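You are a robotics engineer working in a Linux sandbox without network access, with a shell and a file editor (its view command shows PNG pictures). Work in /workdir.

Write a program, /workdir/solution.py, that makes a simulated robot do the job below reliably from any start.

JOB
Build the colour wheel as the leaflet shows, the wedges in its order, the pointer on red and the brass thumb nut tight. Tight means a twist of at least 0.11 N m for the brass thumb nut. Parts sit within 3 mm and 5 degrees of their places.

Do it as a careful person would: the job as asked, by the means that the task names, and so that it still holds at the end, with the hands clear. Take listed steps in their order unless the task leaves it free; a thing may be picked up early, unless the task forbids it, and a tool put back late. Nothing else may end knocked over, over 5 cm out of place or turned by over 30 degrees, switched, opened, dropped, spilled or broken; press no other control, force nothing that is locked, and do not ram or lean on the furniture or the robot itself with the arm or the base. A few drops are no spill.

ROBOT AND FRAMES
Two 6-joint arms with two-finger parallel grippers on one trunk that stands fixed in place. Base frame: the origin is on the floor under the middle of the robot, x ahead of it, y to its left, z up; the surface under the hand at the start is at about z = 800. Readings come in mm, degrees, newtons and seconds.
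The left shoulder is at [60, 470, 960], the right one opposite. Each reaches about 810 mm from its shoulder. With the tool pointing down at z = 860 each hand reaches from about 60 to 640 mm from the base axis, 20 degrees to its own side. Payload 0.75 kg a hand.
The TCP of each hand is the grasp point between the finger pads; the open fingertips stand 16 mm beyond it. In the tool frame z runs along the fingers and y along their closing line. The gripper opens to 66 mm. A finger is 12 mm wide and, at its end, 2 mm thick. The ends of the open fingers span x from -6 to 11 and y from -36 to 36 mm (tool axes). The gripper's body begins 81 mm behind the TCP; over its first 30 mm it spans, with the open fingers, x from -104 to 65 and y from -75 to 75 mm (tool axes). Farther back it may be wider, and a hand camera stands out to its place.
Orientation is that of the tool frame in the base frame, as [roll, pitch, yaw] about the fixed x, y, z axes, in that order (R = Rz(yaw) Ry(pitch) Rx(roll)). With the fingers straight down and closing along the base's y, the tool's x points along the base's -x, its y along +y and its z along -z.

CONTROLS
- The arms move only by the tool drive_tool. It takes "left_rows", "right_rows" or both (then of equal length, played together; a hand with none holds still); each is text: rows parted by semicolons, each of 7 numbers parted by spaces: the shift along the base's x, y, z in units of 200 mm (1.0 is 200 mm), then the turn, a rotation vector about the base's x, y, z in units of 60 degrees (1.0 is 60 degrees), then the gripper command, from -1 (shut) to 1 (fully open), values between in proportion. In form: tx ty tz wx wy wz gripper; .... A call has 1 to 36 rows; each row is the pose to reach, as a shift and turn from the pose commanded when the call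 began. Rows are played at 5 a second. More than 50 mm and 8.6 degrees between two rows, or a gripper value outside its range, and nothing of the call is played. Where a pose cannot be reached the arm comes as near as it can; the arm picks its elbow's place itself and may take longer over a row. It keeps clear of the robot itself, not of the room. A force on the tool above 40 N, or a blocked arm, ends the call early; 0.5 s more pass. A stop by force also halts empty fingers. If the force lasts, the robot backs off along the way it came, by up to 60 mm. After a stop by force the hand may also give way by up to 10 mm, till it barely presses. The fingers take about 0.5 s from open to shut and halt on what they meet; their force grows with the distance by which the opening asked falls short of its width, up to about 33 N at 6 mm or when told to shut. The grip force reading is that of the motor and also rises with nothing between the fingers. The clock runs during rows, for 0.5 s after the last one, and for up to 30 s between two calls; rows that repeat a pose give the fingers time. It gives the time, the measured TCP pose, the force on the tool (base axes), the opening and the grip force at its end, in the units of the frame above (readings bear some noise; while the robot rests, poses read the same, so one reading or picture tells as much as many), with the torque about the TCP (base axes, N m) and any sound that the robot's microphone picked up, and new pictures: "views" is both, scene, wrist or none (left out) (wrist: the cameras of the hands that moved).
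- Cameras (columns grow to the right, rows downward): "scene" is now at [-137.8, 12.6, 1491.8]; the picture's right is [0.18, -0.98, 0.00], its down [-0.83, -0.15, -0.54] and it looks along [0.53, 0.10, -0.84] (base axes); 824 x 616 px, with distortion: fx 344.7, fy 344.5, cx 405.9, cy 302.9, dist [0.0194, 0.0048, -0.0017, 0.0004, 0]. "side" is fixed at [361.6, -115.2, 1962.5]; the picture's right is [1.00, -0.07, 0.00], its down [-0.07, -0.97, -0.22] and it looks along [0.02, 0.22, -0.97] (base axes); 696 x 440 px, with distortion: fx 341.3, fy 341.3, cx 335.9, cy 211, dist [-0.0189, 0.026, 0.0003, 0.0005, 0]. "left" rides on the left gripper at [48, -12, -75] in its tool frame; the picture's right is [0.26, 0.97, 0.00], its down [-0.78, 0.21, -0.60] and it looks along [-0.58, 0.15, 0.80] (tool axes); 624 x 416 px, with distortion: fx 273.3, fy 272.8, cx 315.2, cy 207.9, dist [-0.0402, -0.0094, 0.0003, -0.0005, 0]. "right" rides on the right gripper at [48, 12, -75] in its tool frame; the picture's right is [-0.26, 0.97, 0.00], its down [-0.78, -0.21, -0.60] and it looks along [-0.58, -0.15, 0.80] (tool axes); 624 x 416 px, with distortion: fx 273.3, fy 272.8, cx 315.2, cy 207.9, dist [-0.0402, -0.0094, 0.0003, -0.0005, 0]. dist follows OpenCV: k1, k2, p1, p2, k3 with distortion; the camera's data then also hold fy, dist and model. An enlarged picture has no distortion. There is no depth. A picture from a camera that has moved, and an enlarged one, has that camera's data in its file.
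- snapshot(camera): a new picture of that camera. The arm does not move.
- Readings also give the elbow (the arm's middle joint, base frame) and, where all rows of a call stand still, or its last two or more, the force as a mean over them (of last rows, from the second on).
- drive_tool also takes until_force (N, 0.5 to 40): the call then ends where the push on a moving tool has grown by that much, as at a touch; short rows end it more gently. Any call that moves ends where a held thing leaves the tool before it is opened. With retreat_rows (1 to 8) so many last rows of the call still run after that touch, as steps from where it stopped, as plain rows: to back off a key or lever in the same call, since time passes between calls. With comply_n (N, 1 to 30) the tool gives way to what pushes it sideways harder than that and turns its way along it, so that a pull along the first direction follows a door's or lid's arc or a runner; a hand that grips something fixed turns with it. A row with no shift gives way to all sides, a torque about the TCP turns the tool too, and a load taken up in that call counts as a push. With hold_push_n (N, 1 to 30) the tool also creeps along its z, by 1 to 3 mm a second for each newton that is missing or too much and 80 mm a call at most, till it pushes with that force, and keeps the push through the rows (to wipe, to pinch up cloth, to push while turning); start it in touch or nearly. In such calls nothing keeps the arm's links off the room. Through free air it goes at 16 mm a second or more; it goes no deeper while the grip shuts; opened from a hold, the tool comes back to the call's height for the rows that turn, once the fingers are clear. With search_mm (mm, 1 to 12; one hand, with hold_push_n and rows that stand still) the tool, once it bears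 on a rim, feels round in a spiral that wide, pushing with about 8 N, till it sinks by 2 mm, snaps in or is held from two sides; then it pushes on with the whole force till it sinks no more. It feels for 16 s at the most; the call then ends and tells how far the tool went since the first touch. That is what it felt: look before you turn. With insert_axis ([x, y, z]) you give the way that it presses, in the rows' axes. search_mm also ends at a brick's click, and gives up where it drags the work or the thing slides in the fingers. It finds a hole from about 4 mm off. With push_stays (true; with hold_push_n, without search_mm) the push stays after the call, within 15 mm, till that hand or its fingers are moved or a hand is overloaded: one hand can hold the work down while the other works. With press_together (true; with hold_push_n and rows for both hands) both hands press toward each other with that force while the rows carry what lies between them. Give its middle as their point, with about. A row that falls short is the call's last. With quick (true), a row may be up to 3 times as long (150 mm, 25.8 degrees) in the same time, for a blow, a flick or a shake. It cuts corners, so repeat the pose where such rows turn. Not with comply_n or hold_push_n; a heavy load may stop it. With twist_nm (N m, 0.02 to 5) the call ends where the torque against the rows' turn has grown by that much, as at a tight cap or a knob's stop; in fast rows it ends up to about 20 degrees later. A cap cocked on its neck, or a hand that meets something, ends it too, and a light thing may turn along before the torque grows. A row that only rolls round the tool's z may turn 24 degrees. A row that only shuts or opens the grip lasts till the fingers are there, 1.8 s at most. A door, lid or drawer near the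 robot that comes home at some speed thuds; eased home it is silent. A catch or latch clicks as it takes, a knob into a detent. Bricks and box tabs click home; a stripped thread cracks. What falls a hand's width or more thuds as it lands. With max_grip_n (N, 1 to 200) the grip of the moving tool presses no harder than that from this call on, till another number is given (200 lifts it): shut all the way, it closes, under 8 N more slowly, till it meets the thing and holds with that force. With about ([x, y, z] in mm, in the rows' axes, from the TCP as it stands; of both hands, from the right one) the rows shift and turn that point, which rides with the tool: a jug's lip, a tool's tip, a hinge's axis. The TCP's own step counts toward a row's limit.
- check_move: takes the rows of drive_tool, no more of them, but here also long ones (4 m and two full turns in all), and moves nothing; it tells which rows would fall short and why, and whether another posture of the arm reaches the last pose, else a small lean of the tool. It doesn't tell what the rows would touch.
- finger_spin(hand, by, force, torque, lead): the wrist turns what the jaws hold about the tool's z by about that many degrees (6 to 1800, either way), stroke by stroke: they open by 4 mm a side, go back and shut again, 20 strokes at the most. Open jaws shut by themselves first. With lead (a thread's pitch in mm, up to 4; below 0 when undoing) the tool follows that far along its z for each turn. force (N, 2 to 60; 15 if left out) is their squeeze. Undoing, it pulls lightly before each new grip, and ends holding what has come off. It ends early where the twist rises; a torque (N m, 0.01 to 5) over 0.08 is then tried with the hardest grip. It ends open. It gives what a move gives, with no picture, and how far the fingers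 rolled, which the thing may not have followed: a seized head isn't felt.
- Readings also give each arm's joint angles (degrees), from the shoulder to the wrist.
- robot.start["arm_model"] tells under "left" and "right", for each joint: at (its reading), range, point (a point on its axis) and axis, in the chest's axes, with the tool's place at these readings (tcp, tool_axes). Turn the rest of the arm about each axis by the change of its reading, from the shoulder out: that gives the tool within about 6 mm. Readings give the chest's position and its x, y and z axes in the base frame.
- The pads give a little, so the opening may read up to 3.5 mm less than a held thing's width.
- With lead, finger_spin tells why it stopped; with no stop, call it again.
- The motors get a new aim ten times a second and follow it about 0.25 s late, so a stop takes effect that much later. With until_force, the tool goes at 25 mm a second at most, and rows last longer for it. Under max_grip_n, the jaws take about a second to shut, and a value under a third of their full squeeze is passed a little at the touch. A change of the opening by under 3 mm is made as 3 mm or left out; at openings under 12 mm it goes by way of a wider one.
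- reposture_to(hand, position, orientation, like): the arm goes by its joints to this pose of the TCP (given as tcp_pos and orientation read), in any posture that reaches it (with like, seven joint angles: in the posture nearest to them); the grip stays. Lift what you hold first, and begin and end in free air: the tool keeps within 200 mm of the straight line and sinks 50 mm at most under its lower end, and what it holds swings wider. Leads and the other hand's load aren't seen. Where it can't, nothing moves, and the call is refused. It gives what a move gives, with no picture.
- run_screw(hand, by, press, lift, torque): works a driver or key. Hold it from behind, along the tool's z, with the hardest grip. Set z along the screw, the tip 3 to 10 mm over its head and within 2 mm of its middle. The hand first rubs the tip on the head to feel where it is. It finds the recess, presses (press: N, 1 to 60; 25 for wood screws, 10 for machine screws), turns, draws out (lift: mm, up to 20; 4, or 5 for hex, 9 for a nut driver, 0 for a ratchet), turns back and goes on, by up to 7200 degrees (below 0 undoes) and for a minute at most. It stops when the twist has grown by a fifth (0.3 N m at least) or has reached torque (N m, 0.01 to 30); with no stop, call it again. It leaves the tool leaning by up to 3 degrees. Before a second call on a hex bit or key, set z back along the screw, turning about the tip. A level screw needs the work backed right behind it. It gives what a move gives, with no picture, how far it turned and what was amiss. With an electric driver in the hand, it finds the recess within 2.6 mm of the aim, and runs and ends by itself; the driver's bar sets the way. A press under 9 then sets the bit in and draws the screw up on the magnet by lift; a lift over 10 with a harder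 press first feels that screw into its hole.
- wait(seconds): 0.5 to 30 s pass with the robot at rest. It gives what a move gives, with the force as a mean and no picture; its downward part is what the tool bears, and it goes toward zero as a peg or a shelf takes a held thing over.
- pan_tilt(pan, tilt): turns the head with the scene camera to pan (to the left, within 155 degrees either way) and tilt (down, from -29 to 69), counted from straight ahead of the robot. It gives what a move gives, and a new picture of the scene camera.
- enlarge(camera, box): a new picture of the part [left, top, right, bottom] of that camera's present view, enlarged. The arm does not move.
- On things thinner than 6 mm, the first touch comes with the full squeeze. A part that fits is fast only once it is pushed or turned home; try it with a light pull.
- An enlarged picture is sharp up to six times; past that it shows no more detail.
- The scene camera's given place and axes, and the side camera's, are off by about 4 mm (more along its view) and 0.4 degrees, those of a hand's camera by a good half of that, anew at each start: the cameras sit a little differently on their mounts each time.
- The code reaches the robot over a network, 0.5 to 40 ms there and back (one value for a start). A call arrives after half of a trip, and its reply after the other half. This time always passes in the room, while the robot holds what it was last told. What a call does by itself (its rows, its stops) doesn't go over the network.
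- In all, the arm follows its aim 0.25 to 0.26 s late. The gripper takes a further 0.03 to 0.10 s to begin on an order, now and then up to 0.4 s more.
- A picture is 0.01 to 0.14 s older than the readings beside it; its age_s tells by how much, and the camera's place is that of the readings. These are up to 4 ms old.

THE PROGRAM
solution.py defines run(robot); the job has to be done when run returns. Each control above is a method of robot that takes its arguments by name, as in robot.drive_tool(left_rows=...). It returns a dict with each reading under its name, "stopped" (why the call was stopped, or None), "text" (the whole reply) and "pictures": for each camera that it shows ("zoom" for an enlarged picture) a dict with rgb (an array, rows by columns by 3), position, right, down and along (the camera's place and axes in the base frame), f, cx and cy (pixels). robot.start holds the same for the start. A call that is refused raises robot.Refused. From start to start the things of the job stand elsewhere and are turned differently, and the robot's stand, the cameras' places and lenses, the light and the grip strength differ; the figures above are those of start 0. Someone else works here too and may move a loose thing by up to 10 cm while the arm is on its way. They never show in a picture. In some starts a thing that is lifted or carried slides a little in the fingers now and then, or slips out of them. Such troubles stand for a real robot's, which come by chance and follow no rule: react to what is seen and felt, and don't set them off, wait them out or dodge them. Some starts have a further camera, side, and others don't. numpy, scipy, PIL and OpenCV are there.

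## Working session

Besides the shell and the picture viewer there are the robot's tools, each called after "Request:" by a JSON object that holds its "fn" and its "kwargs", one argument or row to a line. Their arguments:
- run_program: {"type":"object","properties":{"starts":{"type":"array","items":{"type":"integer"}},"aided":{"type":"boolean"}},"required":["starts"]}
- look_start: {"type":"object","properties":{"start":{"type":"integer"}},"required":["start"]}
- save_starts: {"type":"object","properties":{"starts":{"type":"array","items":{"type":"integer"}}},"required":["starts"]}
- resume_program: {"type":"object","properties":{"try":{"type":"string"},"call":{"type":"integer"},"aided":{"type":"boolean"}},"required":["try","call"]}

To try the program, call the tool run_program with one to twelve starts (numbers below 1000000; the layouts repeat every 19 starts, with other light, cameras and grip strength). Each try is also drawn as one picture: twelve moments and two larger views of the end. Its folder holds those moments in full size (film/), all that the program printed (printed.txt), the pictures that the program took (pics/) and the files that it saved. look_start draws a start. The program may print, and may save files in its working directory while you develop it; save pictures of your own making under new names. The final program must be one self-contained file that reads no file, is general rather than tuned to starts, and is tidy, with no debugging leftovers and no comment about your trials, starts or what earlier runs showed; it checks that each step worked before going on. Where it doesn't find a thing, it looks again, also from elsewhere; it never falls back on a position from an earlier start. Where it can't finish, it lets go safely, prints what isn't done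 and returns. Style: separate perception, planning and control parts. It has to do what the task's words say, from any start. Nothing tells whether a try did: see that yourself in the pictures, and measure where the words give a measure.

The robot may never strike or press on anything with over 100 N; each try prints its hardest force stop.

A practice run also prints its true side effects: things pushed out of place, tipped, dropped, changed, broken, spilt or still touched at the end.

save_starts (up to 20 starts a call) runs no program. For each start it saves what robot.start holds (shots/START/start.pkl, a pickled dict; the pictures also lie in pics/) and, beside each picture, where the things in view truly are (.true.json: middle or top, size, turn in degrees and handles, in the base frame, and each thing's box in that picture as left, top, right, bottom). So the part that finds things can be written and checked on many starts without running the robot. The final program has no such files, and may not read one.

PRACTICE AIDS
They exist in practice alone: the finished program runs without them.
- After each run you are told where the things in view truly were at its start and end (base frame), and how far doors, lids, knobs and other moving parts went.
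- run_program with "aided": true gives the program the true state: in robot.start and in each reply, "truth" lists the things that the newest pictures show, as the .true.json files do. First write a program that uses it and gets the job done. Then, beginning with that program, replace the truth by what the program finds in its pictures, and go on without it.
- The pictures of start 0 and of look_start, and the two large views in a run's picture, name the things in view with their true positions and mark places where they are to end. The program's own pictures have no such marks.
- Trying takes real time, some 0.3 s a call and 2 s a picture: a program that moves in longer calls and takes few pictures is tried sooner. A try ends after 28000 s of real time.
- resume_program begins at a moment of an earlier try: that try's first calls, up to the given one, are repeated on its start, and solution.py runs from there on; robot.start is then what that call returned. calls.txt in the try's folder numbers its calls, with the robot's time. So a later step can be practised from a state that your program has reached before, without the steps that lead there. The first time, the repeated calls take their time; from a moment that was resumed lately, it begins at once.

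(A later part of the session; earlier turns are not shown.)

```bash
cd /workdir/dev; cat r_job.py
```

```text
# =============================================================================
# Control: going to look
# =============================================================================

class Station:
    """The robot at the bench: moves one arm at a time, and keeps the scene up to date."""

    def __init__(self, robot):
        self.robot = robot
        self.scene = Scene()
        self.arms = [Arm(robot, "left"), Arm(robot, "right")]
        self.busy = None
        self.load = self.held = None
        self.calibrated = []

    def travel(self, arm, goal):
        if self.busy is not arm:
            self.park()
        self.busy = arm
        points = [apply(finger, FINGER.corners) for finger in finger_poses(np.eye(4), arm.gap)]
        points.append(BODY.corners)
        if self.load:
            points.append(apply(self.held, self.load.solid.corners))
        obstacles = [] if self.scene.tray is None else self.scene.obstacles(but=self.load)
        goal = arm.kin.within_reach(goal, 9.0)
        arm.follow(route(arm.kin, arm.tool, goal, np.vstack(points), obstacles), 30.0)

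    def park(self):
        """Take the working arm out of the way of the head and the other arm."""
        if self.busy:
            self.travel(self.busy, shift(260, 520 * self.busy.side, 1090) @ DOWN)
        if not self.load:
            self.busy = None

    def nearest_arm(self, point):
        return min(self.arms, key=lambda arm: np.linalg.norm(arm.kin.shoulder - point))

    def look_from_above(self, arm, point, height):
        toward = bearing(point - arm.kin.shoulder)
        self.travel(arm, shift(point - height / 2 * heading(toward) + height * UP) @ turn_z(toward) @ DOWN)
        return arm.look()

    # --- with the head ------------------------------------------------------

    def look_ahead(self, pan=0):
        self.park()
        return View(self.robot.pan_tilt(pan=pan, tilt=50)["pictures"]["scene"])

    def zoom(self, head, middle, half_size):
        corners = [middle + np.multiply(half_size, signs) for signs in itertools.product((-1, 1), repeat=3)]
        return View(self.robot.enlarge(camera="scene", box=head.box(corners))["pictures"]["zoom"])

    def tray_guesses(self, head):
        if self.scene.tray is not None:
            yield self.scene.tray
        yield detect_tray(head)
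        if self.scene.tray is not None:
            view = self.zoom(head, self.scene.tray[:3, 3], (220, 220, 0))
            yield fit_flat(view, self.scene.wheel(), self.scene.tray, 120, range(-40, 41, 5)).pose

    def find_tray(self):
        """Find the tray with the head; gives the whole view, a close one and the tray's pose in it."""
        wheel = self.scene.wheel()
        for pan in (0, 20, -20):
            head, best = self.look_ahead(pan), (None, Fit(None))
            for guess in self.tray_guesses(head):
                view = self.zoom(head, guess[:3, 3] + 15 * UP, (115, 115, 15))
                fit = fit_flat(view, wheel, guess, 20, range(-15, 16, 3))
                fit = fit_flat(view, wheel, turned_by_colours(view, self.scene, fit.pose), 4, (0,))
                LOG("wheel", self, view, fit)
                best = max(best, (view, fit), key=lambda found: found[1].support)
                if fit.support > 0.66:
                    break
            view, fit = best
            if fit.support > 0.5:
                self.note_tray(flattened(fit.pose, BOARD_Z + PLATE))
                return head, view, fit.pose
        raise Trouble("the base is not to be seen")

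    def note_tray(self, tray):
        """The hands are calibrated on the tray, which holds only if it has stayed in its place."""
        move, rotvec = difference(tray, tray if self.scene.tray is None else self.scene.tray)
        moved = np.linalg.norm(move) > 4.0 or np.linalg.norm(rotvec) > 2.0
        for arm in self.arms:
            arm.kin.revert() if moved else arm.kin.confirm()
        self.scene.tray, self.calibrated = tray, [] if moved else self.calibrated

    def survey(self):
        """Find the tray and the board with the head; gives the head's view."""
        scene = self.scene
        head = self.find_tray()[0]
        guess = scene.board
        if guess is None:
            guess = scene.board = shift(*scene.tray[:2, 3], BOARD_Z - BOARD_SIZE[2] / 2)
        view = self.zoom(head, guess[:3, 3], (190, 490, 0))
        board = Model([(None, BOARD, np.eye(4))], [(TRAY, scene.tray)])
        fit = fit_flat(view, board, guess, 105, (-2, 0, 2))
        LOG("say", "board", fit.pose[:3, 3], yaw_of(fit.pose), fit.support)
        if fit.support > 0.45:
            scene.board = flattened(fit.pose, guess[2, 3])
        return head

    def survey_parts(self, head):
        """Find the loose parts with the head, unless they still show where they were seen before."""
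        scene = self.scene
        views = [self.zoom(head, apply(scene.board, [20, 270 * side, 0]), (160, 210, 0)) for side in (1, -1)]
        for part in scene.parts:
            if part.on_tray is None and part is not self.load:
                merit, fit = max((detect(view, part, scene) for view in views), key=lambda found: found[0])
                LOG("survey", part, merit, fit)
                if merit > 0.55 and (part.pose is None or merit > 0.15 + max(
                        best_fit(view, part, [part.pose], 12, [9, 9, 5, 4, 4, 4])[0] for view in views)):
                    part.pose = fit.pose

    # --- with a hand --------------------------------------------------------

    def find_camera(self, arm):
        """Find how the hand's camera sits, from its view of the fingers against the bare bench."""
        best = 0.0
        for x, y in ((-40, 540), (0, 470), (-40, 600)):
            self.travel(arm, shift(self.scene.board[0, 3] + x, y * arm.side, 900) @ DOWN)
            mount, score = find_mount([arm.look()], arm.given_mount, arm.gap)
            LOG("say", "mount", score, (mount - arm.given_mount)[:3, 3])
            if score > best:
                arm.mount, best = mount, score
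            if score > 0.42:
                return

    def calibrate(self, arm):
        """Find where the hand truly is, from a view of the whole tray."""
        if arm not in self.calibrated:
            self.see_tray(arm, self.look_from_above(arm, self.scene.tray[:3, 3], 120), windows=(25,))
            self.calibrated.append(arm)

    def see_tray(self, arm, view, covers=(), windows=(8, 20)):
        covers = list(covers) + ([(self.load.solid, arm.tool @ self.held)] if self.load else [])
        for window in windows:
            fit = track_tray(view, self.scene, covers, window)
            LOG("tray", self, arm, view, fit, covers)
            if fit.support > 0.48 and fit.count >= 25:
                arm.kin.calibrate(arm.read, self.scene.tray @ inverse(fit.pose) @ arm.tool)
                if arm.kin.is_plausible():
                    return arm.place(view)
                break
        arm.kin.revert()
        self.calibrated = []
        raise Trouble("the base is not where it was")

    def keep_up_with_tray(self, arm):
        """Where the hand has not moved, what has changed in its picture is the tray's place."""
        view = arm.look()
        fit = follow_tray(view, self.scene)
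        LOG("tray", self, arm, view, fit, [])
        if fit.support < 0.42:
            raise Trouble("the base is not where it was")
        self.scene.tray = flattened(fit.pose, self.scene.tray[2, 3])

    def see_part(self, arm, part, window):
        """Look at a loose part; gives how it differs from what was believed, or None."""
        view = arm.look(part.pose[:3, 3] if part.solid is NUT else None, window + 18)
        covers = [(TRAY, self.scene.tray)] * self.scene.over_tray(part)
        merit, fit = track_part(view, part, part.pose, window, covers)
        LOG("part", arm, view, part, merit, fit)
        if merit < 0.5:
            return None
        moved = same_way_round(part, fit.pose, part.pose) @ inverse(part.pose)
        part.pose = moved @ part.pose
        return moved

    def see_neighbours(self, arm, part, offset):
        """Look at the loose parts around one; those out of sight are taken to be off as it was."""
        near = [other for other in self.scene.parts if other is not part and other.on_tray is None
                and other.pose is not None and np.linalg.norm((other.pose - part.pose)[:3, 3]) < 115]
        view = arm.look() if near else None
        for other in near:
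            merit, fit = track_part(view, other, shift(offset) @ other.pose, 14.0)
            LOG("say", "  neighbour", other.name, round(merit, 2), (fit.pose - other.pose)[:3, 3], offset)
            other.pose = fit.pose if merit > 0.62 else shift(offset) @ other.pose

    def see_load(self, arm, view=None, search=False):
        if view is None or self.load.solid is NUT:
            view = arm.look((arm.tool @ self.held)[:3, 3] if self.load.solid is NUT else None, 24)
        merit, fit = track_held(view, self.load, arm.tool, self.held, search)
        LOG("held", self, arm, view, merit, fit)
        if merit > 0.35:
            self.held = fit.pose
        return merit > 0.35

    def lookouts(self, near):
        """Pictures in which a missing part may show: from nearby, from the head, from all over."""
        if self.busy and np.linalg.norm(self.busy.tool[:2, 3] - near[:2]) < 150:
            yield self.busy.look()
            yield self.look_from_above(self.busy, near, 140)
        middles = [apply(self.scene.board, [30, y, 10]) for y in (-520, -260, 0, 260, 520)]
        middles.sort(key=lambda middle: np.linalg.norm(middle - near))
        head = self.look_ahead()
        for middle in middles:
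            yield self.zoom(head, middle, (190, 180, 0))
        for middle in middles:
            for aside in (-65, 65):
                yield self.look_from_above(self.nearest_arm(middle), middle + [0, aside, 0], 150)

    def sightings(self, part):
        """Poses at which a part may be, the likeliest first."""
        near = (self.scene.board if part.pose is None else part.pose)[:3, 3]
        if part.pose is not None:
            yield part.pose
        for view in self.lookouts(near):
            merit, fit = detect(view, part, self.scene)
            if merit < 0.72:
                merit, fit = max((merit, fit), detect(view, part, self.scene, thorough=True),
                                 key=lambda found: found[0])
            LOG("sighting", view, part, merit, fit)
            if merit > 0.55:
                yield fit.pose


# =============================================================================
# Control: the job
# =============================================================================

MOST_STEPS = 110
MOST_PICKS = 12
MOST_STROKES = 18
POINTER_PLAY = 2.8
ENGAGED = 8.0
RUNNING_GRIP = 16
STROKE = 310.0
TIGHT_READING = 0.22


class Job(Station):
    """Builds the wheel step by step, choosing each step from what has been seen."""

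    def __init__(self, robot):
        super().__init__(robot)
        self.hub, self.pointer, self.nut = self.scene.parts[-3:]
        self.picks = {part.name: 0 for part in self.scene.parts}
        self.ready = self.inspected = self.tight = self.troubled = False
        self.home = None

    def next_step(self):
        missing = [part for part in self.scene.parts if part.on_tray is None]
        if self.troubled:
            return self.recover
        if not self.ready:
            return self.get_ready
        if self.load:
            return self.place
        if self.pointer_askew():
            return self.align_pointer
        if missing and (missing[0] is not self.hub or self.inspected):
            if missing[0] is self.hub and self.home is None:
                return self.draw_near
            return lambda: self.pick(missing[0])
        if not missing and not self.tight:
            return self.tighten
        return None if self.inspected else self.inspect

    def build(self):
        for _ in range(MOST_STEPS):
            step = self.next_step()
            if step is None or max(self.picks.values()) > MOST_PICKS:
                return
            LOG("step", self, step)
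            try:
                step()
            except (Trouble, self.robot.Refused) as trouble:
                print(f"Trying again: {trouble}")
                LOG("trouble", trouble)
                self.troubled = True

    def undone(self):
        jobs = [f"put on the {part.name}" for part in self.scene.parts if part.on_tray is None]
        jobs += ["turn the pointer to red"] * self.pointer_askew()
        jobs += ["tighten the nut"] * (not self.tight)
        return jobs or ["check the wheel"] * (not self.inspected)

    def pointer_askew(self):
        place = self.pointer.on_tray
        return place is not None and bool(abs(yaw_of(place)) > POINTER_PLAY)

    def get_ready(self):
        for arm in self.arms:
            arm.regain_aim()
            self.busy = arm
            self.park()
        self.survey()
        for arm in self.arms:
            self.find_camera(arm)
            self.calibrate(arm)
        self.survey_parts(self.survey())
        self.ready = len(self.calibrated) == len(self.arms)

    def inspect(self):
        """Check with the head that everything on the tray is in its place."""
        _, view, tray = self.find_tray()
        self.inspected = True
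        for part in self.scene.parts:
            covered = part is self.hub and self.pointer.on_tray is not None
            if part.on_tray is not None and not covered:
                place = seen_on_tray(view, self.scene, part, tray)
                self.note_place(part, self.second_look(part) if place is None else place)
                self.inspected &= part.on_tray is not None

    def second_look(self, part):
        """Look from close above before taking a part to be out of its place."""
        arm = self.nearest_arm(self.scene.pose_of(part)[:3, 3])
        self.calibrate(arm)
        view = self.look_from_above(arm, self.scene.pose_of(part)[:3, 3], 90)
        self.see_tray(arm, view)
        return seen_on_tray(view, self.scene, part, self.scene.tray, 2.0)

    def note_place(self, part, place):
        if place is None:
            print(f"The {part.name} does not sit in its place.")
            part.pose = self.scene.pose_of(part)
        part.on_tray = place

    # --- when something has gone wrong --------------------------------------

    def get_clear(self):
        """Lift the working hand off whatever it touches, with its load if it still has that."""
        arm = self.busy
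        if self.load and arm.gap < 3.0:
            self.load.pose, self.load = arm.tool @ self.held, None
            print("A part has slipped from the fingers.")
        if not self.load and arm.grip < 0 and arm.gap > 3.0:
            arm.set_gap(arm.gap + 10)
        arm.rise(35)
        if not arm.aim_known:
            arm.regain_aim()
        if not self.load:
            arm.set_gap(FULL_GAP)
< truncated lines 335-374 >
...anner(self.scene, self.arms, part).from_rest()
            LOG("plan", part, step)
            if step.arm is None:
                return None
            if self.scene.over_tray(part):
                self.calibrate(step.arm)
            self.travel(step.arm, step.take @ shift(0, 0, -55))
            if self.scene.over_tray(part):
                self.see_tray(step.arm, step.arm.look(), [(part.solid, part.pose)])
            before = part.pose[:3, 3]
            if self.see_part(step.arm, part, 22.0) is None:
                return None
            self.see_neighbours(step.arm, part, part.pose[:3, 3] - before)
            again = Planner(self.scene, self.arms, part).picking(step.arm, step.grasp, part.pose)
            if again.cost < step.cost + 1.5 and np.linalg.norm(difference(again.take, step.take)[1]) < 35:
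                break
        return again if again.arm else None

    def pick(self, part):
        self.picks[part.name] += 1
        for part.pose in self.sightings(part):
            step = self.close_in(part)
            if step:
                return self.grasp(part, step)
        self.picks[part.name] += MOST_PICKS // 3
        raise Trouble(f"the {part.name} is not to be found within reach")

    def grasp(self, part, step):
        arm = step.arm
        arm.line(arm.kin.within_reach(step.take @ shift(0, 0, -24), 9.0))
        moved = self.see_part(arm, part, 6.0)
        if moved is None or np.linalg.norm(rotvec_of(moved)) > 20:
            raise Trouble(f"the {part.name} is no longer where it was")
        take = shift(apply(moved, step.take[:3, 3]) - step.take[:3, 3]) @ step.take
        if step.gap < FULL_GAP - 3:
            arm.set_gap(step.gap)
        part.takes.append(take)
        arm.line(take, 5.0, free=False)
        if (take - arm.tool)[:3, 3] @ take[:3, 2] < 5.0:
            arm.settle(take, 1.2, 2)
        else:
            arm.bear(0.0)
        LOG("at", arm, take)
        arm.shut(200 if step.grasp.firm else 12)
        LOG("shut", arm, step.grasp.width)
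        if not step.grasp.firm: LOG("pic", arm, "slant")
        if abs(arm.gap - step.grasp.width + 1.5) > (5 if step.grasp.firm else 14):
            arm.set_gap(step.gap)
            raise Trouble(f"the fingers missed the {part.name}")
        self.load, self.held = part, inverse(step.grasp.tool)
        on_post = np.linalg.norm((part.pose - self.scene.tray)[:2, 3]) < 10
        arm.rise(max(25, self.scene.tray[2, 3] + POST_TOP + 8 - part.solid.lowest(part.pose)) if on_post else 25)
        if not self.see_load(arm, search=True):
            raise Trouble(f"the {part.name} is not in the fingers as it should be")
        part.takes.clear()

    # --- placing ------------------------------------------------------------

    def place(self):
        arm, part = self.busy, self.load
        step = Planner(self.scene, self.arms, part).from_hand(arm, Grasp(part.solid, inverse(self.held), arm.gap))
        LOG("plan", part, step)
        if step.arm is None:
            return self.shed()
        if step.spot is not None:
            return self.set_down(arm, step.spot)
        self.calibrate(arm)
        self.inspected = False
        {WEDGE: self.insert_wedge, NUT: self.start_nut}.get(part.solid, self.stack)(arm, step)

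    def let_go(self, arm, play, height):
        arm.set_gap(arm.gap + play)
        self.load.pose, self.load = arm.tool @ self.held, None
        self.withdraw(arm, height)

    def withdraw(self, arm, height):
        arm.rise(height)
        arm.set_gap(FULL_GAP)

    def set_down(self, arm, spot):
        part, tool = self.load, spot @ inverse(self.held)
        self.travel(arm, shift(24 * UP) @ tool)
        arm.line(shift(-1.0 * UP) @ tool, 5.0, free=False)
        self.let_go(arm, 14, 35)
        part.pose, part.set_downs = levelled(spot), part.set_downs + 1
        part.pose[2, 3] += BOARD_Z - part.solid.lowest(part.pose)

    def tool_for(self, entry):
        """Where the tool is when its load is at that pose relative to its seat."""
        return self.scene.tray @ self.load.seat @ entry @ inverse(self.held)

    def line_up(self, arm, entry, tolerance):
        """Look at the tray and the load, and bring the load to that pose relative to its seat."""
        view, before = arm.look(), self.held
        if not self.see_load(arm, view) or np.linalg.norm(difference(self.held, before)[1]) > 12:
            raise Trouble(f"the {self.load.name} has slid in the fingers")
        self.see_tray(arm, view)
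        goal = self.tool_for(entry)
        if arm.kin.spare_reach(goal) < 3:
            raise Trouble(f"the {self.load.name} is not held so that it reaches its place")
        arm.line(goal, 4.0)
        arm.settle(goal, tolerance)
        LOG("at", arm, goal)

    def press_to(self, arm, entry, speed=3.0):
        """Move the load in touch with the tray; gives how far off it stays, in its seat's axes."""
        goal = self.tool_for(entry)
        arm.line(goal, speed, free=False)
        LOG("at", arm, goal)
        return ((arm.tool - goal) @ self.held)[:3, 3] @ (self.scene.tray @ self.load.seat)[:3, :3]

    def insert_wedge(self, arm, step):
        """Narrow end down into the wide part of the pocket, slide inward, then lay it flat."""
        part, tilt = self.load, tilt_of(step.entry)
        self.travel(arm, self.tool_for(wedge_entry(tilt, ENTRY_PLAY, 32)))
        self.line_up(arm, wedge_entry(tilt, ENTRY_PLAY, 10), 1.2)
        self.line_up(arm, wedge_entry(tilt, ENTRY_PLAY, 8.5), 1.0)
        flattest = next((angle for angle in np.arange(0.0, tilt)
                         if arm.kin.spare_reach(self.tool_for(wedge_entry(angle))) > 8), tilt)
        for inward in (1.5, 3.5):
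            floor = self.press_to(arm, wedge_entry(tilt, ENTRY_PLAY, -0.5))[2] - 0.5
            self.press_to(arm, wedge_entry(tilt, -inward, floor + 0.8), 2.0)
            outward, _, high = self.press_to(arm, wedge_entry(flattest, -inward, -1.0))
            if outward - inward < 1.5 and high < 7.0:
                self.let_go(arm, 9, 35)
                return self.check_seat(arm, part)
            self.press_to(arm, wedge_entry(tilt, ENTRY_PLAY, 6.0))
        raise Trouble(f"the {part.name} wedge did not go into its pocket")

    def lower_over_post(self, arm, entry, ledges):
        """Lower the load past ledges of the post, feeling round where it catches on one."""
        bottom = self.load.solid.lowest(self.load.seat)
        top = POST_TOP - bottom
        self.travel(arm, self.tool_for(shift(0, 0, top + 18) @ entry))
        self.line_up(arm, shift(0, 0, top + 4.5) @ entry, 1.1)
        self.line_up(arm, shift(0, 0, top + 3.5) @ entry, 0.7)
        for ledge in ledges:
            below = shift(0, 0, ledge - ENGAGED - bottom)
            offsets = [np.zeros(3)] + [radius * heading(a) for radius in (1.3, 2.4) for a in range(0, 360, 60)]
            give = np.zeros(3)
            for offset in offsets:
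                give = self.press_to(arm, shift(offset - give * [0.8, 0.8, 0]) @ below @ entry)
                if give[2] < 5.5:
                    break
            else:
                raise Trouble(f"the {self.load.name} caught on the post")

    def stack(self, arm, step):
        """Lower the part on the post; where it binds, let it slide the rest of the way."""
        part = self.load
        self.lower_over_post(arm, step.entry, (POST_TOP, POST_SHOULDER))
        rest = POST_SHOULDER - ENGAGED - part.solid.lowest(part.seat)
        for height in np.linspace(rest, 0, int(rest / 10) + 2)[1:]:
            if self.press_to(arm, shift(0, 0, height) @ step.entry)[2] > 5.0:
                break
        self.let_go(arm, 9, POST_TOP - part.seat[2, 3] + 20)
        self.check_seat(arm, part)

    def check_seat(self, arm, part):
        """Look with the hand whether the part sits right; in doubt, inspect the whole wheel."""
        part.on_tray = part.seat if part.on_tray is None else part.on_tray
        view = arm.look()
        self.see_tray(arm, view)
        place = seen_on_tray(view, self.scene, part, self.scene.tray)
        if place is None:
            self.inspect()
        else:
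            part.on_tray = place

    def align_pointer(self):
        """Turn the pointer toward red by shutting the fingers around its tip."""
        if self.tight:
            arm = self.go_to_nut()
            self.loosen(arm)
            self.withdraw(arm, 30)
        self.inspected = False
        yaw = yaw_of(self.pointer.on_tray)
        wanted = turn_z(yaw - np.clip(yaw, -24, 24)) @ self.pointer.seat
        step = Planner(self.scene, self.arms, self.pointer).nudging(self.scene.tray @ wanted)
        if step.arm is None:
            raise Trouble("the pointer's tip is out of reach")
        arm = step.arm
        self.calibrate(arm)
        self.travel(arm, step.take @ shift(0, 0, -36))
        self.see_tray(arm, arm.look())
        arm.line(step.take, 4.0)
        arm.settle(step.take, 0.7, weights=(1, 1, 1, 0.4, 0.4, 0.4))
        arm.shut(10)
        arm.set_gap(26)
        self.withdraw(arm, 40)
        self.pointer.on_tray = wanted
        self.check_seat(arm, self.pointer)

    # --- moving the wheel ---------------------------------------------------

    def draw_near(self):
        """Bring the post within upright reach of an arm, if it stands too far off for that."""
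        self.home = self.scene.tray
        arm = self.nearest_arm(self.home[:3, 3])
        goal = berth(self.scene, arm.kin)
        if np.linalg.norm((goal - self.home)[:3, 3]) > 12:
            self.slide_wheel(arm, WEDGE_HEIGHT + 7.0, goal)

    def slide_wheel(self, arm, height, goal):
        """Take the wheel by what is on its axis at that height, and slide it to the goal."""
        self.inspected = False
        start, end = apply(self.scene.tray, height * UP), apply(goal, height * UP)
        upright = max((upright_over(arm.kin, point, 0) for point in (start, end)), key=lean_of)
        take = make_pose(upright[:3, :3], start) @ shift(-PAD_X, 0, -TIP_Z)
        self.calibrate(arm)
        self.travel(arm, shift(40 * UP) @ take)
        arm.set_gap(42)
        self.see_tray(arm, arm.look())
        arm.line(take, 5.0)
        arm.settle(take, 1.2, 2)
        LOG("at", arm, take)
        arm.shut()
        self.scene.tray = shift(end - start) @ self.scene.tray
        arm.line(shift(end - start - 1.0 * UP) @ take, 4.0, free=False)
        LOG("at", arm, shift(end - start) @ take)
        arm.set_gap(42)
        self.withdraw(arm, 40)

    # --- the nut ------------------------------------------------------------

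    def start_nut(self, arm, step):
        """Set the nut on the post and give it its first part of a turn."""
        self.lower_over_post(arm, step.entry, (POST_TOP,))
        down = shift(0, 0, THREAD_LENGTH - 2.0) @ step.entry
        turning = [self.tool_for(down @ turn_z(-angle)) for angle in np.arange(0, step.sweep + 1, 7.5)]
        self.load, self.nut.on_tray = None, shift(0, 0, THREAD_LENGTH) @ self.nut.seat
        arm.follow(turning, 30.0, free=False)
        self.release_nut(arm)

    def nut_height(self):
        return self.nut.on_tray[2, 3] - self.nut.seat[2, 3]

    def nut_grasp(self, arm, wrist, pad_x):
        middle = self.scene.pose_of(self.nut)[:3, 3]
        depth = 2.6 + 2.4 * ramp(self.nut_height(), 2.5, 8.0)
        return upright_over(arm.kin, middle, wrist) @ shift(-pad_x, 0, depth - TIP_Z)

    def go_to_nut(self):
        """Bring the arm that can be the more upright there over the nut; gives that arm."""
        arm = min(self.arms, key=lambda arm: lean_of(self.nut_grasp(arm, 0, 0)) - 3 * (arm is self.busy))
        self.calibrate(arm)
        self.travel(arm, shift(26 * UP) @ self.nut_grasp(arm, -STROKE / 2, 0))
        arm.set_gap(38)
        self.see_tray(arm, arm.look())
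        return arm

    def grip_nut(self, arm, wrist, pad_x, force):
        """Take the nut on the post, at that roll of the wrist and with its axis through the nut."""
        arm.roll_to(wrist)
        self.keep_up_with_tray(arm)
        view = arm.look(self.scene.pose_of(self.nut)[:3, 3], 24)
        self.note_place(self.nut, seen_on_tray(view, self.scene, self.nut, self.scene.tray))
        if self.nut.on_tray is None:
            raise Trouble("the nut is not on the post")
        goal = self.nut_grasp(arm, wrist, pad_x)
        for _ in range(3):
            arm.line(shift(0.8 * UP) @ goal, 4.0)
            arm.settle(goal, 1.0, 4, weights=(1, 1, 0.9, 0.4, 0.4, 0.05))
            LOG("at", arm, goal)
            if abs((arm.tool - goal)[2, 3]) < 2.5:
                break
        arm.shut(force)
        if abs(arm.gap - 2 * NUT_RADIUS + 1) > 3:
            raise Trouble("the fingers missed the nut")

    def release_nut(self, arm):
        if arm.aim_known:
            arm.bear(-8.0)
        arm.set_gap(37)
        arm.rise(4.5)
        if not arm.aim_known:
            arm.rise(20)
            arm.regain_aim()

    def clear_of_pointer(self, arm):
        return lowest_finger(arm.tool, arm.gap) > self.pointer.solid.highest(self.scene.pose_of(self.pointer)) + 4.5

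    def tighten(self):
        """Run the nut down stroke by stroke, with a light grip so that the base stays put."""
        self.inspected = False
        arm, heights = self.go_to_nut(), []
        for _ in range(MOST_STROKES):
            self.grip_nut(arm, -STROKE / 2, 0.8, RUNNING_GRIP)
            arm.bear(-1.0 - 0.35 * lean_of(arm.tool))
            LOG("nut", arm, "start")
            if not self.clear_of_pointer(arm):
                self.release_nut(arm)
                continue
            resists = arm.wind(STROKE, 0.09)
            LOG("nut", arm, "end")
            self.release_nut(arm)
            heights.append(self.nut_height())
            stalls = len(heights) > 2 and heights[-3] - heights[-1] < 0.8
            if heights[-1] < 5.5 and (resists or stalls):
                self.tight = self.prove_tight(arm)
            elif resists and stalls:
                self.loosen(arm)
            if self.tight:
                break
        else:
            self.picks[self.nut.name] += MOST_PICKS // 3
            raise Trouble("the nut does not get tight")
        self.withdraw(arm, 30)
        if np.linalg.norm((self.scene.tray - self.home)[:3, 3]) > 40:
            self.slide_wheel(arm, self.nut.seat[2, 3] - 2.6, self.home)

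    def prove_tight(self, arm):
        """With the hardest grip, turn on in small steps until the wrist bears the wanted twist."""
        self.grip_nut(arm, -15, 2.5, 200)
        arm.bear(6.0)
        tight = False
        for _ in range(14):
            arm.roll(2.5, 8)
            tight = arm.twist() > TIGHT_READING
            if tight:
                break
        self.release_nut(arm)
        return tight

    def loosen(self, arm):
        self.grip_nut(arm, 60, 1.5, 200)
        arm.bear(6.0 * self.tight)
        self.tight = False
        arm.roll(-120, 10)
        self.release_nut(arm)
```

```bash
cd /workdir/dev; sed -n 330,378p r_job.py; cat a_geom.py
```

```text
        arm.rise(35)
        if not arm.aim_known:
            arm.regain_aim()
        if not self.load:
            arm.set_gap(FULL_GAP)

    def recover(self):
        self.inspected = False
        if self.busy:
            self.get_clear()
            if self.load and not self.see_load(self.busy, search=True):
                self.shed()
        if self.ready:
            self.survey_parts(self.survey())
            if not self.load:
                self.inspect()
        self.troubled = False

    def shed(self):
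        """Put down what the fingers hold, on the nearest free spot, however it lies in them."""
        arm, part = self.busy, self.load
        spot = Planner(self.scene, self.arms, part).free_spot(arm)
        tool = arm.kin.within_reach(shift(*spot[:2], BOARD_Z + TIP_Z + 14) @ turn_z(yaw_of(arm.tool @ DOWN)) @ DOWN)
        self.travel(arm, shift(45 * UP) @ tool)
        arm.line(tool, 4.0, free=False)
        self.let_go(arm, 20, 45)

    def leave(self):
        """Let go safely and take the hands away."""
        for _ in range(3):
            try:
                if self.busy and self.troubled:
                    self.get_clear()
                if self.load:
                    self.shed()
                return self.park()
            except (Trouble, self.robot.Refused):
                self.troubled = True

    # --- picking ------------------------------------------------------------

    def close_in(self, part):
        """Bring a hand over the part and look; gives the step that takes it, or None."""
        for _ in range(3):
            step = Planner(self.scene, self.arms, part).from_rest()
            LOG("plan", part, step)
            if step.arm is None:
                return None
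            if self.scene.over_tray(part):
"""Build the colour wheel: eight wedges, the hub, the pointer and the thumb nut.

Lengths are in mm and angles in degrees. A pose is a 4 x 4 matrix, in the robot's
base frame unless its name says otherwise.
"""
import copy
import itertools

import cv2
import numpy as np
from scipy.spatial import ConvexHull
from scipy.spatial.transform import Rotation


# =============================================================================
# Geometry
# =============================================================================

UP = np.array([0.0, 0.0, 1.0])


def unit(v):
    v = np.asarray(v, float)
    return v / np.maximum(np.linalg.norm(v, axis=-1, keepdims=True), 1e-12)


def wrap(angle):
    return (angle + 180.0) % 360.0 - 180.0


def heading(angle):
    return np.array([np.cos(np.radians(angle)), np.sin(np.radians(angle)), 0.0])


def bearing(v):
    return np.degrees(np.arctan2(v[1], v[0]))


def make_pose(rotation=None, position=None):
    pose = np.eye(4)
    if rotation is not None:
        pose[:3, :3] = rotation
    if position is not None:
        pose[:3, 3] = position
    return pose


def shift(x, y=None, z=None):
    return make_pose(position=x if y is None else (x, y, z))


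def turn(rotvec):
    return make_pose(cv2.Rodrigues(np.radians(np.asarray(rotvec, float)))[0])


def turn_z(angle):
    return turn(UP * angle)


def turn_about(point, rotvec):
    return shift(point) @ turn(rotvec) @ shift(-np.asarray(point))


def inverse(pose):
    rotation = pose[:3, :3].T
    return make_pose(rotation, -rotation @ pose[:3, 3])


def apply(pose, points):
    return np.asarray(points, float) @ pose[:3, :3].T + pose[:3, 3]


def rotvec_of(pose):
    return Rotation.from_matrix(pose[:3, :3]).as_rotvec(degrees=True)


def difference(goal, pose):
    """Shift and turn, about the base's axes, that take pose to goal."""
    return goal[:3, 3] - pose[:3, 3], rotvec_of(goal @ inverse(pose))


def angle_between(a, b):
    return np.degrees(np.arccos(np.clip(unit(a) @ unit(b), -1.0, 1.0)))


def swing(a, b):
    """Rotation vector of the least turn that takes direction a to direction b."""
    return unit(np.cross(a, b)) * angle_between(a, b)


def tilt_of(pose):
    return angle_between(pose[:3, 2], UP)


def yaw_of(pose):
    return bearing(pose[:3, 0])


def levelled(pose):
    return turn_about(pose[:3, 3], swing(pose[:3, 2], UP)) @ pose


def blend(a, b, share):
    move, rotvec = difference(b, a)
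    return make_pose(turn(share * rotvec)[:3, :3] @ a[:3, :3], a[:3, 3] + share * move)


def circle(radius, count=48, start=0.0):
    angles = np.radians(start + np.arange(count) * 360.0 / count)
    return radius * np.column_stack([np.cos(angles), np.sin(angles)])


def octagon(apothem):
    return circle(apothem / np.cos(np.pi / 8), 8, -22.5)
```

```bash
cd /workdir/dev; cat b_shapes.py
```

```text
# =============================================================================
# Solids
# =============================================================================

SHARP, SMOOTH, HOLE, RIM, OUTLINE, CREASE = range(6)


class Hull:
    """A convex solid, kept as its corners and its face planes."""

    def __init__(self, corners):
        self.corners = np.asarray(corners, float)
        planes = ConvexHull(self.corners).equations
        self.planes = planes[np.unique(planes.round(4), axis=0, return_index=True)[1]]

    def distance(self, points):
        """About how far outside the solid the points lie (below zero inside)."""
        return (points @ self.planes[:, :3].T + self.planes[:, 3]).max(axis=-1)

    def hides(self, eye, points, grow):
        """Which points the solid, grown by so much, covers from the eye."""
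        start = self.planes[:, :3] @ eye + self.planes[:, 3] - grow
        slope = (points - eye) @ self.planes[:, :3].T
        cross = -start / np.where(np.abs(slope) < 1e-9, 1e-9, slope)
        enter = np.where(slope <= -1e-9, cross, 0.0).max(axis=1)
        leave = np.where(slope > -1e-9, cross, 1.0).min(axis=1)
        return np.maximum(enter, 0) < np.minimum(leave, 1)


def raised(outline, z):
    return np.column_stack([outline, np.full(len(outline), z)])


def prism_hull(outline, low, high):
    return Hull(np.vstack([raised(outline, low), raised(outline, high)]))


def edge_rows(a, b, first, second, kind, spacing):
    """Samples along an edge: point, tangent, the two faces' normals and the kind."""
    length = np.linalg.norm(b - a)
    margin = 1.5 if length > 8 else 0.0
    count = max(1, round((length - 2 * margin) / spacing))
    steps = margin + (np.arange(count) + 0.5) * (length - 2 * margin) / count
    return [np.r_[a + step * unit(b - a), unit(b - a), first, second, kind] for step in steps]


def prism_rows(outline, low, high, spacing, hole=0.0):
    """Edge samples of an anticlockwise outline drawn out along z."""
    starts = raised(outline, 0.0)
    ends = np.roll(starts, -1, axis=0)
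    normals = np.cross(unit(ends - starts), UP)
    rows = []
    for z, lid in ((low, -UP), (high, UP)):
        for a, b, normal in zip(starts, ends, normals):
            rows += edge_rows(a + z * UP, b + z * UP, lid, normal, SHARP, spacing)
        if hole:
            rows += [np.r_[hole * d + z * UP, np.cross(UP, d), lid, -d, HOLE]
                     for d in raised(circle(1.0, 16), 0.0)]
    for corner, before, after in zip(starts, np.roll(normals, 1, axis=0), normals):
        if np.cross(before, after)[2] > 0:
            rows += edge_rows(corner + low * UP, corner + high * UP, before, after,
                              SHARP if before @ after < 0.8 else SMOOTH, spacing)
    return rows


def lathe_rows(profile, kinds):
    """Edge samples of a profile (radius, z) turned about z, with a kind for each inner corner."""
    rows = []
    for before, corner, after, kind in zip(profile, profile[1:], profile[2:], kinds):
        count = 16 if kind == HOLE else 36
        line = np.array([(radius, 0, z) for radius, z in (before, corner, after)], float)
        first, second = np.cross(unit(np.diff(line, axis=0)), [0, 1, 0])
        if kind == HOLE and not first[2]:
            first, second = second, first
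        for spin in (turn_z(angle) for angle in np.arange(count) * 360.0 / count):
            rows.append(np.r_[apply(spin, [line[1], [0, 1, 0], first, second]).ravel(), kind])
            if corner[0] == after[0] and kind != HOLE:
                sides = [apply(spin, heading(side * 180 / count)) for side in (-1, 1)]
                rows += edge_rows(*apply(spin, line[1:]), *sides, SMOOTH, 2.0)
    return rows


class Edges:
    """The edge samples that an eye can see, in the solid's frame."""

    def __init__(self, points, tangents, outward, kinds):
        self.points, self.tangents, self.outward, self.kinds = points, tangents, outward, kinds

    def only(self, keep):
        return Edges(self.points[keep], self.tangents[keep], self.outward[keep], self.kinds[keep])

    def moved(self, pose):
        return Edges(apply(pose, self.points), self.tangents @ pose[:3, :3].T,
                     self.outward @ pose[:3, :3].T, self.kinds)


class Solid:
    """A rigid thing: samples of its edges, and the convex pieces that it is made of."""

    def __init__(self, rows, hulls, bevel=0.0):
        rows = np.array(rows)
        self.points, self.tangents, self.first, self.second = np.split(rows[:, :12], 4, axis=1)
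        self.kinds = rows[:, 12].astype(int)
        self.hulls, self.bevel = hulls, bevel
        self.corners = np.vstack([hull.corners for hull in hulls])
        self.probes = np.vstack([self.points, self.corners])
        self.radius = np.linalg.norm(self.corners, axis=1).max()

    def edges(self, eye):
        sight = unit(eye - self.points)
        first, second = (np.sum(sight * normal, axis=1) for normal in (self.first, self.second))
        outline = (self.kinds <= SMOOTH) & ((first > 0) != (second > 0))
        crease = (self.kinds == SHARP) & (np.minimum(first, second) > 0.12)
        hole = (self.kinds == HOLE) & (first > 0.3)
        rim = (self.kinds == RIM) & ((second < 0) | (second > 0.3))
        outward = self.first + self.second
        graze = unit(np.cross(self.tangents, sight))
        graze *= np.sign(np.sum(graze * outward, axis=1))[:, None]
        corner = outward / (1 + np.sum(self.first * self.second, axis=1))[:, None]
        rounding = np.where(outline[:, None], graze, unit(outward)) - corner
        points = self.points + self.bevel * rounding * (outline | crease)[:, None]
        kinds = np.where(outline, OUTLINE, np.where(crease, CREASE, self.kinds))
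        edges = Edges(points, self.tangents, np.where(outline[:, None], graze, self.second), kinds)
        edges = edges.only(outline | crease | hole | rim)
        if len(self.hulls) > 1 or rim.any():
            edges = edges.only(~self.hides(eye, edges.points, -self.bevel - 0.3))
        return edges

    def hides(self, eye, points, grow):
        return np.any([hull.hides(eye, points, grow) for hull in self.hulls], axis=0)

    def distance(self, points):
        return np.min([hull.distance(points) for hull in self.hulls], axis=0)

    def lowest(self, pose):
        return apply(pose, self.corners)[:, 2].min()

    def highest(self, pose):
        return apply(pose, self.corners)[:, 2].max()


# =============================================================================
# The kit, and what the leaflet shows
# =============================================================================

TABLE_Z = 800.0
WORK_AREA = np.array([[130.0, -720.0], [780.0, 720.0]])
BOARD_SIZE = np.array([224.0, 800.0, 9.0])
BOARD_Z = TABLE_Z + BOARD_SIZE[2]
PLATE = 15.0
WALL = 6.0
POST_SHOULDER, POST_TOP = 38.0, 53.0
TRAY_APOTHEM = 96.0
POCKET_IN, POCKET_OUT = 42.9, 91.35
WEDGE_LENGTH, WEDGE_NARROW, WEDGE_HEIGHT = 47.0, 15.5, 22.0
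HUB_RADIUS, HUB_HEIGHT = 25.0, 28.0
POINTER_HEIGHT = 10.0
NUT_RADIUS, NUT_HEAD, NUT_COLLAR = 14.0, 10.0, 6.0
THREAD_LENGTH = 8.0
WEDGE_ORDER = ("red", "orange", "yellow", "green", "teal", "blue", "purple", "pink")


def tray_solid():
    """The wheel's base: origin on the post's axis at the pockets' floor, x toward red."""
    spoke = 1.35 / np.cos(np.pi / 8)
    pocket = [(x, side * (x * np.tan(np.pi / 8) - spoke)) for x, side in
              ((POCKET_IN, -1), (POCKET_OUT, -1), (POCKET_OUT, 1), (POCKET_IN, 1))]
    loops = [apply(turn_z(45 * i), raised(pocket, WALL)) for i in range(8)]
    loops += [raised(octagon(39.3), WALL), raised(octagon(TRAY_APOTHEM)[::-1], WALL)]
    rows = [row for loop in loops for a, b in zip(loop, np.roll(loop, -1, axis=0))
            for row in edge_rows(a, b, UP, np.cross(UP, unit(b - a)), RIM, 4.0)]
    return Solid(rows, [prism_hull(octagon(TRAY_APOTHEM), -PLATE, WALL),
                        prism_hull(octagon(6.0), 0.0, POST_SHOULDER),
                        prism_hull(octagon(4.0), POST_SHOULDER, POST_TOP)])


def wedge_solid():
    """Origin in the middle, x toward the wide end."""
    x, half = WEDGE_LENGTH / 2, WEDGE_HEIGHT / 2
    wide = WEDGE_NARROW + WEDGE_LENGTH * np.tan(np.pi / 8)
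    outline = [(-x, -WEDGE_NARROW), (x, -wide), (x, wide), (-x, WEDGE_NARROW)]
    return Solid(prism_rows(outline, -half, half, 3.0), [prism_hull(outline, -half, half)], 0.8)


def hub_solid():
    half = HUB_HEIGHT / 2
    return Solid(prism_rows(circle(HUB_RADIUS), -half, half, 3.0),
                 [prism_hull(circle(HUB_RADIUS, 24), -half, half)], 0.6)


def pointer_solid():
    """Origin in the middle of the hole, x toward the tip."""
    half = POINTER_HEIGHT / 2
    arc = np.array([15.0 * heading(angle)[:2] for angle in np.linspace(36.87, 143.13, 10)])
    tail, tip = [(-34, 9), (-34, -9)], [(66, -1.5), (66, 1.5)]
    pieces = [circle(15.0, 16), tail + [(0, -9), (0, 9)], tip + [(12, 9), (12, -9)]]
    return Solid(prism_rows([*tip, *arc, *tail, *-arc], -half, half, 3.0, hole=6.5),
                 [prism_hull(piece, -half, half) for piece in pieces])


def nut_solid():
    """Origin in the middle of the knurled, chamfered head, the collar below it."""
    top, bottom = NUT_HEAD / 2, -NUT_HEAD / 2 - NUT_COLLAR
    head = [(NUT_RADIUS - 1, top), (NUT_RADIUS, top - 1), (NUT_RADIUS, 1 - top), (NUT_RADIUS - 1, -top)]
    profile = [(4.3, 0), (4.3, top), *head, (8.4, -top), (8.4, bottom), (4.3, bottom), (4.3, 0)]
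    rows = lathe_rows(profile, [HOLE, SHARP, SMOOTH, SMOOTH, SHARP, SHARP, SHARP, HOLE])
    return Solid(rows, [Hull(np.vstack([raised(circle(radius, 16), z) for radius, z in head])),
                        prism_hull(circle(8.4, 16), bottom, -top)])


def board_solid():
    x, y, z = BOARD_SIZE / 2
    outline = [(-x, -y), (x, -y), (x, y), (-x, y)]
    return Solid(prism_rows(outline, -z, z, 8.0), [prism_hull(outline, -z, z)])


TRAY, WEDGE, HUB, POINTER, NUT, BOARD = (
    tray_solid(), wedge_solid(), hub_solid(), pointer_solid(), nut_solid(), board_solid())


class Part:
    """A piece of the kit: its shape and seat, where it was last seen, and how it was handled."""

    def __init__(self, name, solid, seat):
        self.name, self.solid, self.seat = name, solid, seat
        self.round = solid in (HUB, NUT)
        self.pose = None
        self.on_tray = None
        self.takes, self.set_downs = [], 0


def kit():
    """The parts in the leaflet's order: red at the far side, then clockwise, then the stack."""
    ring = shift((POCKET_IN + POCKET_OUT) / 2, 0, WEDGE_HEIGHT / 2)
    nut_z = HUB_HEIGHT + POINTER_HEIGHT + NUT_COLLAR + NUT_HEAD / 2
    return [Part(name, WEDGE, turn_z(-45 * i) @ ring) for i, name in enumerate(WEDGE_ORDER)] + [
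        Part("hub", HUB, shift(0, 0, HUB_HEIGHT / 2)),
        Part("pointer", POINTER, shift(0, 0, HUB_HEIGHT + POINTER_HEIGHT / 2)),
        Part("nut", NUT, shift(0, 0, nut_z))]


# =============================================================================
# The gripper
# =============================================================================

FULL_GAP = 66.0
TIP_Z = 16.1
PAD_X = 3.6
FINGER_TIP = np.array([(-1.3, 0, TIP_Z), (8.6, 0, TIP_Z), (8.6, 1.5, TIP_Z), (-1.3, 1.5, TIP_Z)])
FINGER_WAIST = np.array([(-9.2, 0, -20), (19.0, 0, -20), (15.8, 16.8, -20), (-6.0, 16.8, -20)])
FINGER_ROOT = np.array([(-17, 3, -56), (24, 3, -56), (26, 34, -56), (-17, 34, -56)])
KNUCKLE = np.array([(x, y, z) for x in (-17, 27) for y in (6, 36) for z in (-42, -81)], float)


def finger_solid():
    """The finger on the +y side, in the tool's frame, with the gripper shut."""
    rows = (edge_rows(FINGER_TIP[0], FINGER_WAIST[0], UP, UP, SHARP, 2.0)
            + edge_rows(FINGER_TIP[0], FINGER_TIP[1], UP, UP, SHARP, 1.0)
            + edge_rows(FINGER_TIP[2], FINGER_WAIST[2], UP, UP, SHARP, 2.0))
    return Solid(rows, [Hull(np.vstack([FINGER_TIP, FINGER_WAIST])),
                        Hull(np.vstack([FINGER_WAIST, FINGER_ROOT])), Hull(KNUCKLE)])


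FINGER = finger_solid()
BODY = Hull(list(itertools.product((-104, 65), (-75, 75), (-81, -140))))


def finger_poses(tool, gap):
    """Frames of the two fingers; the second is the mirror image of the first."""
    return [tool @ np.diag([1.0, side, 1.0, 1.0]) @ shift(0, gap / 2, 0) for side in (1, -1)]
```

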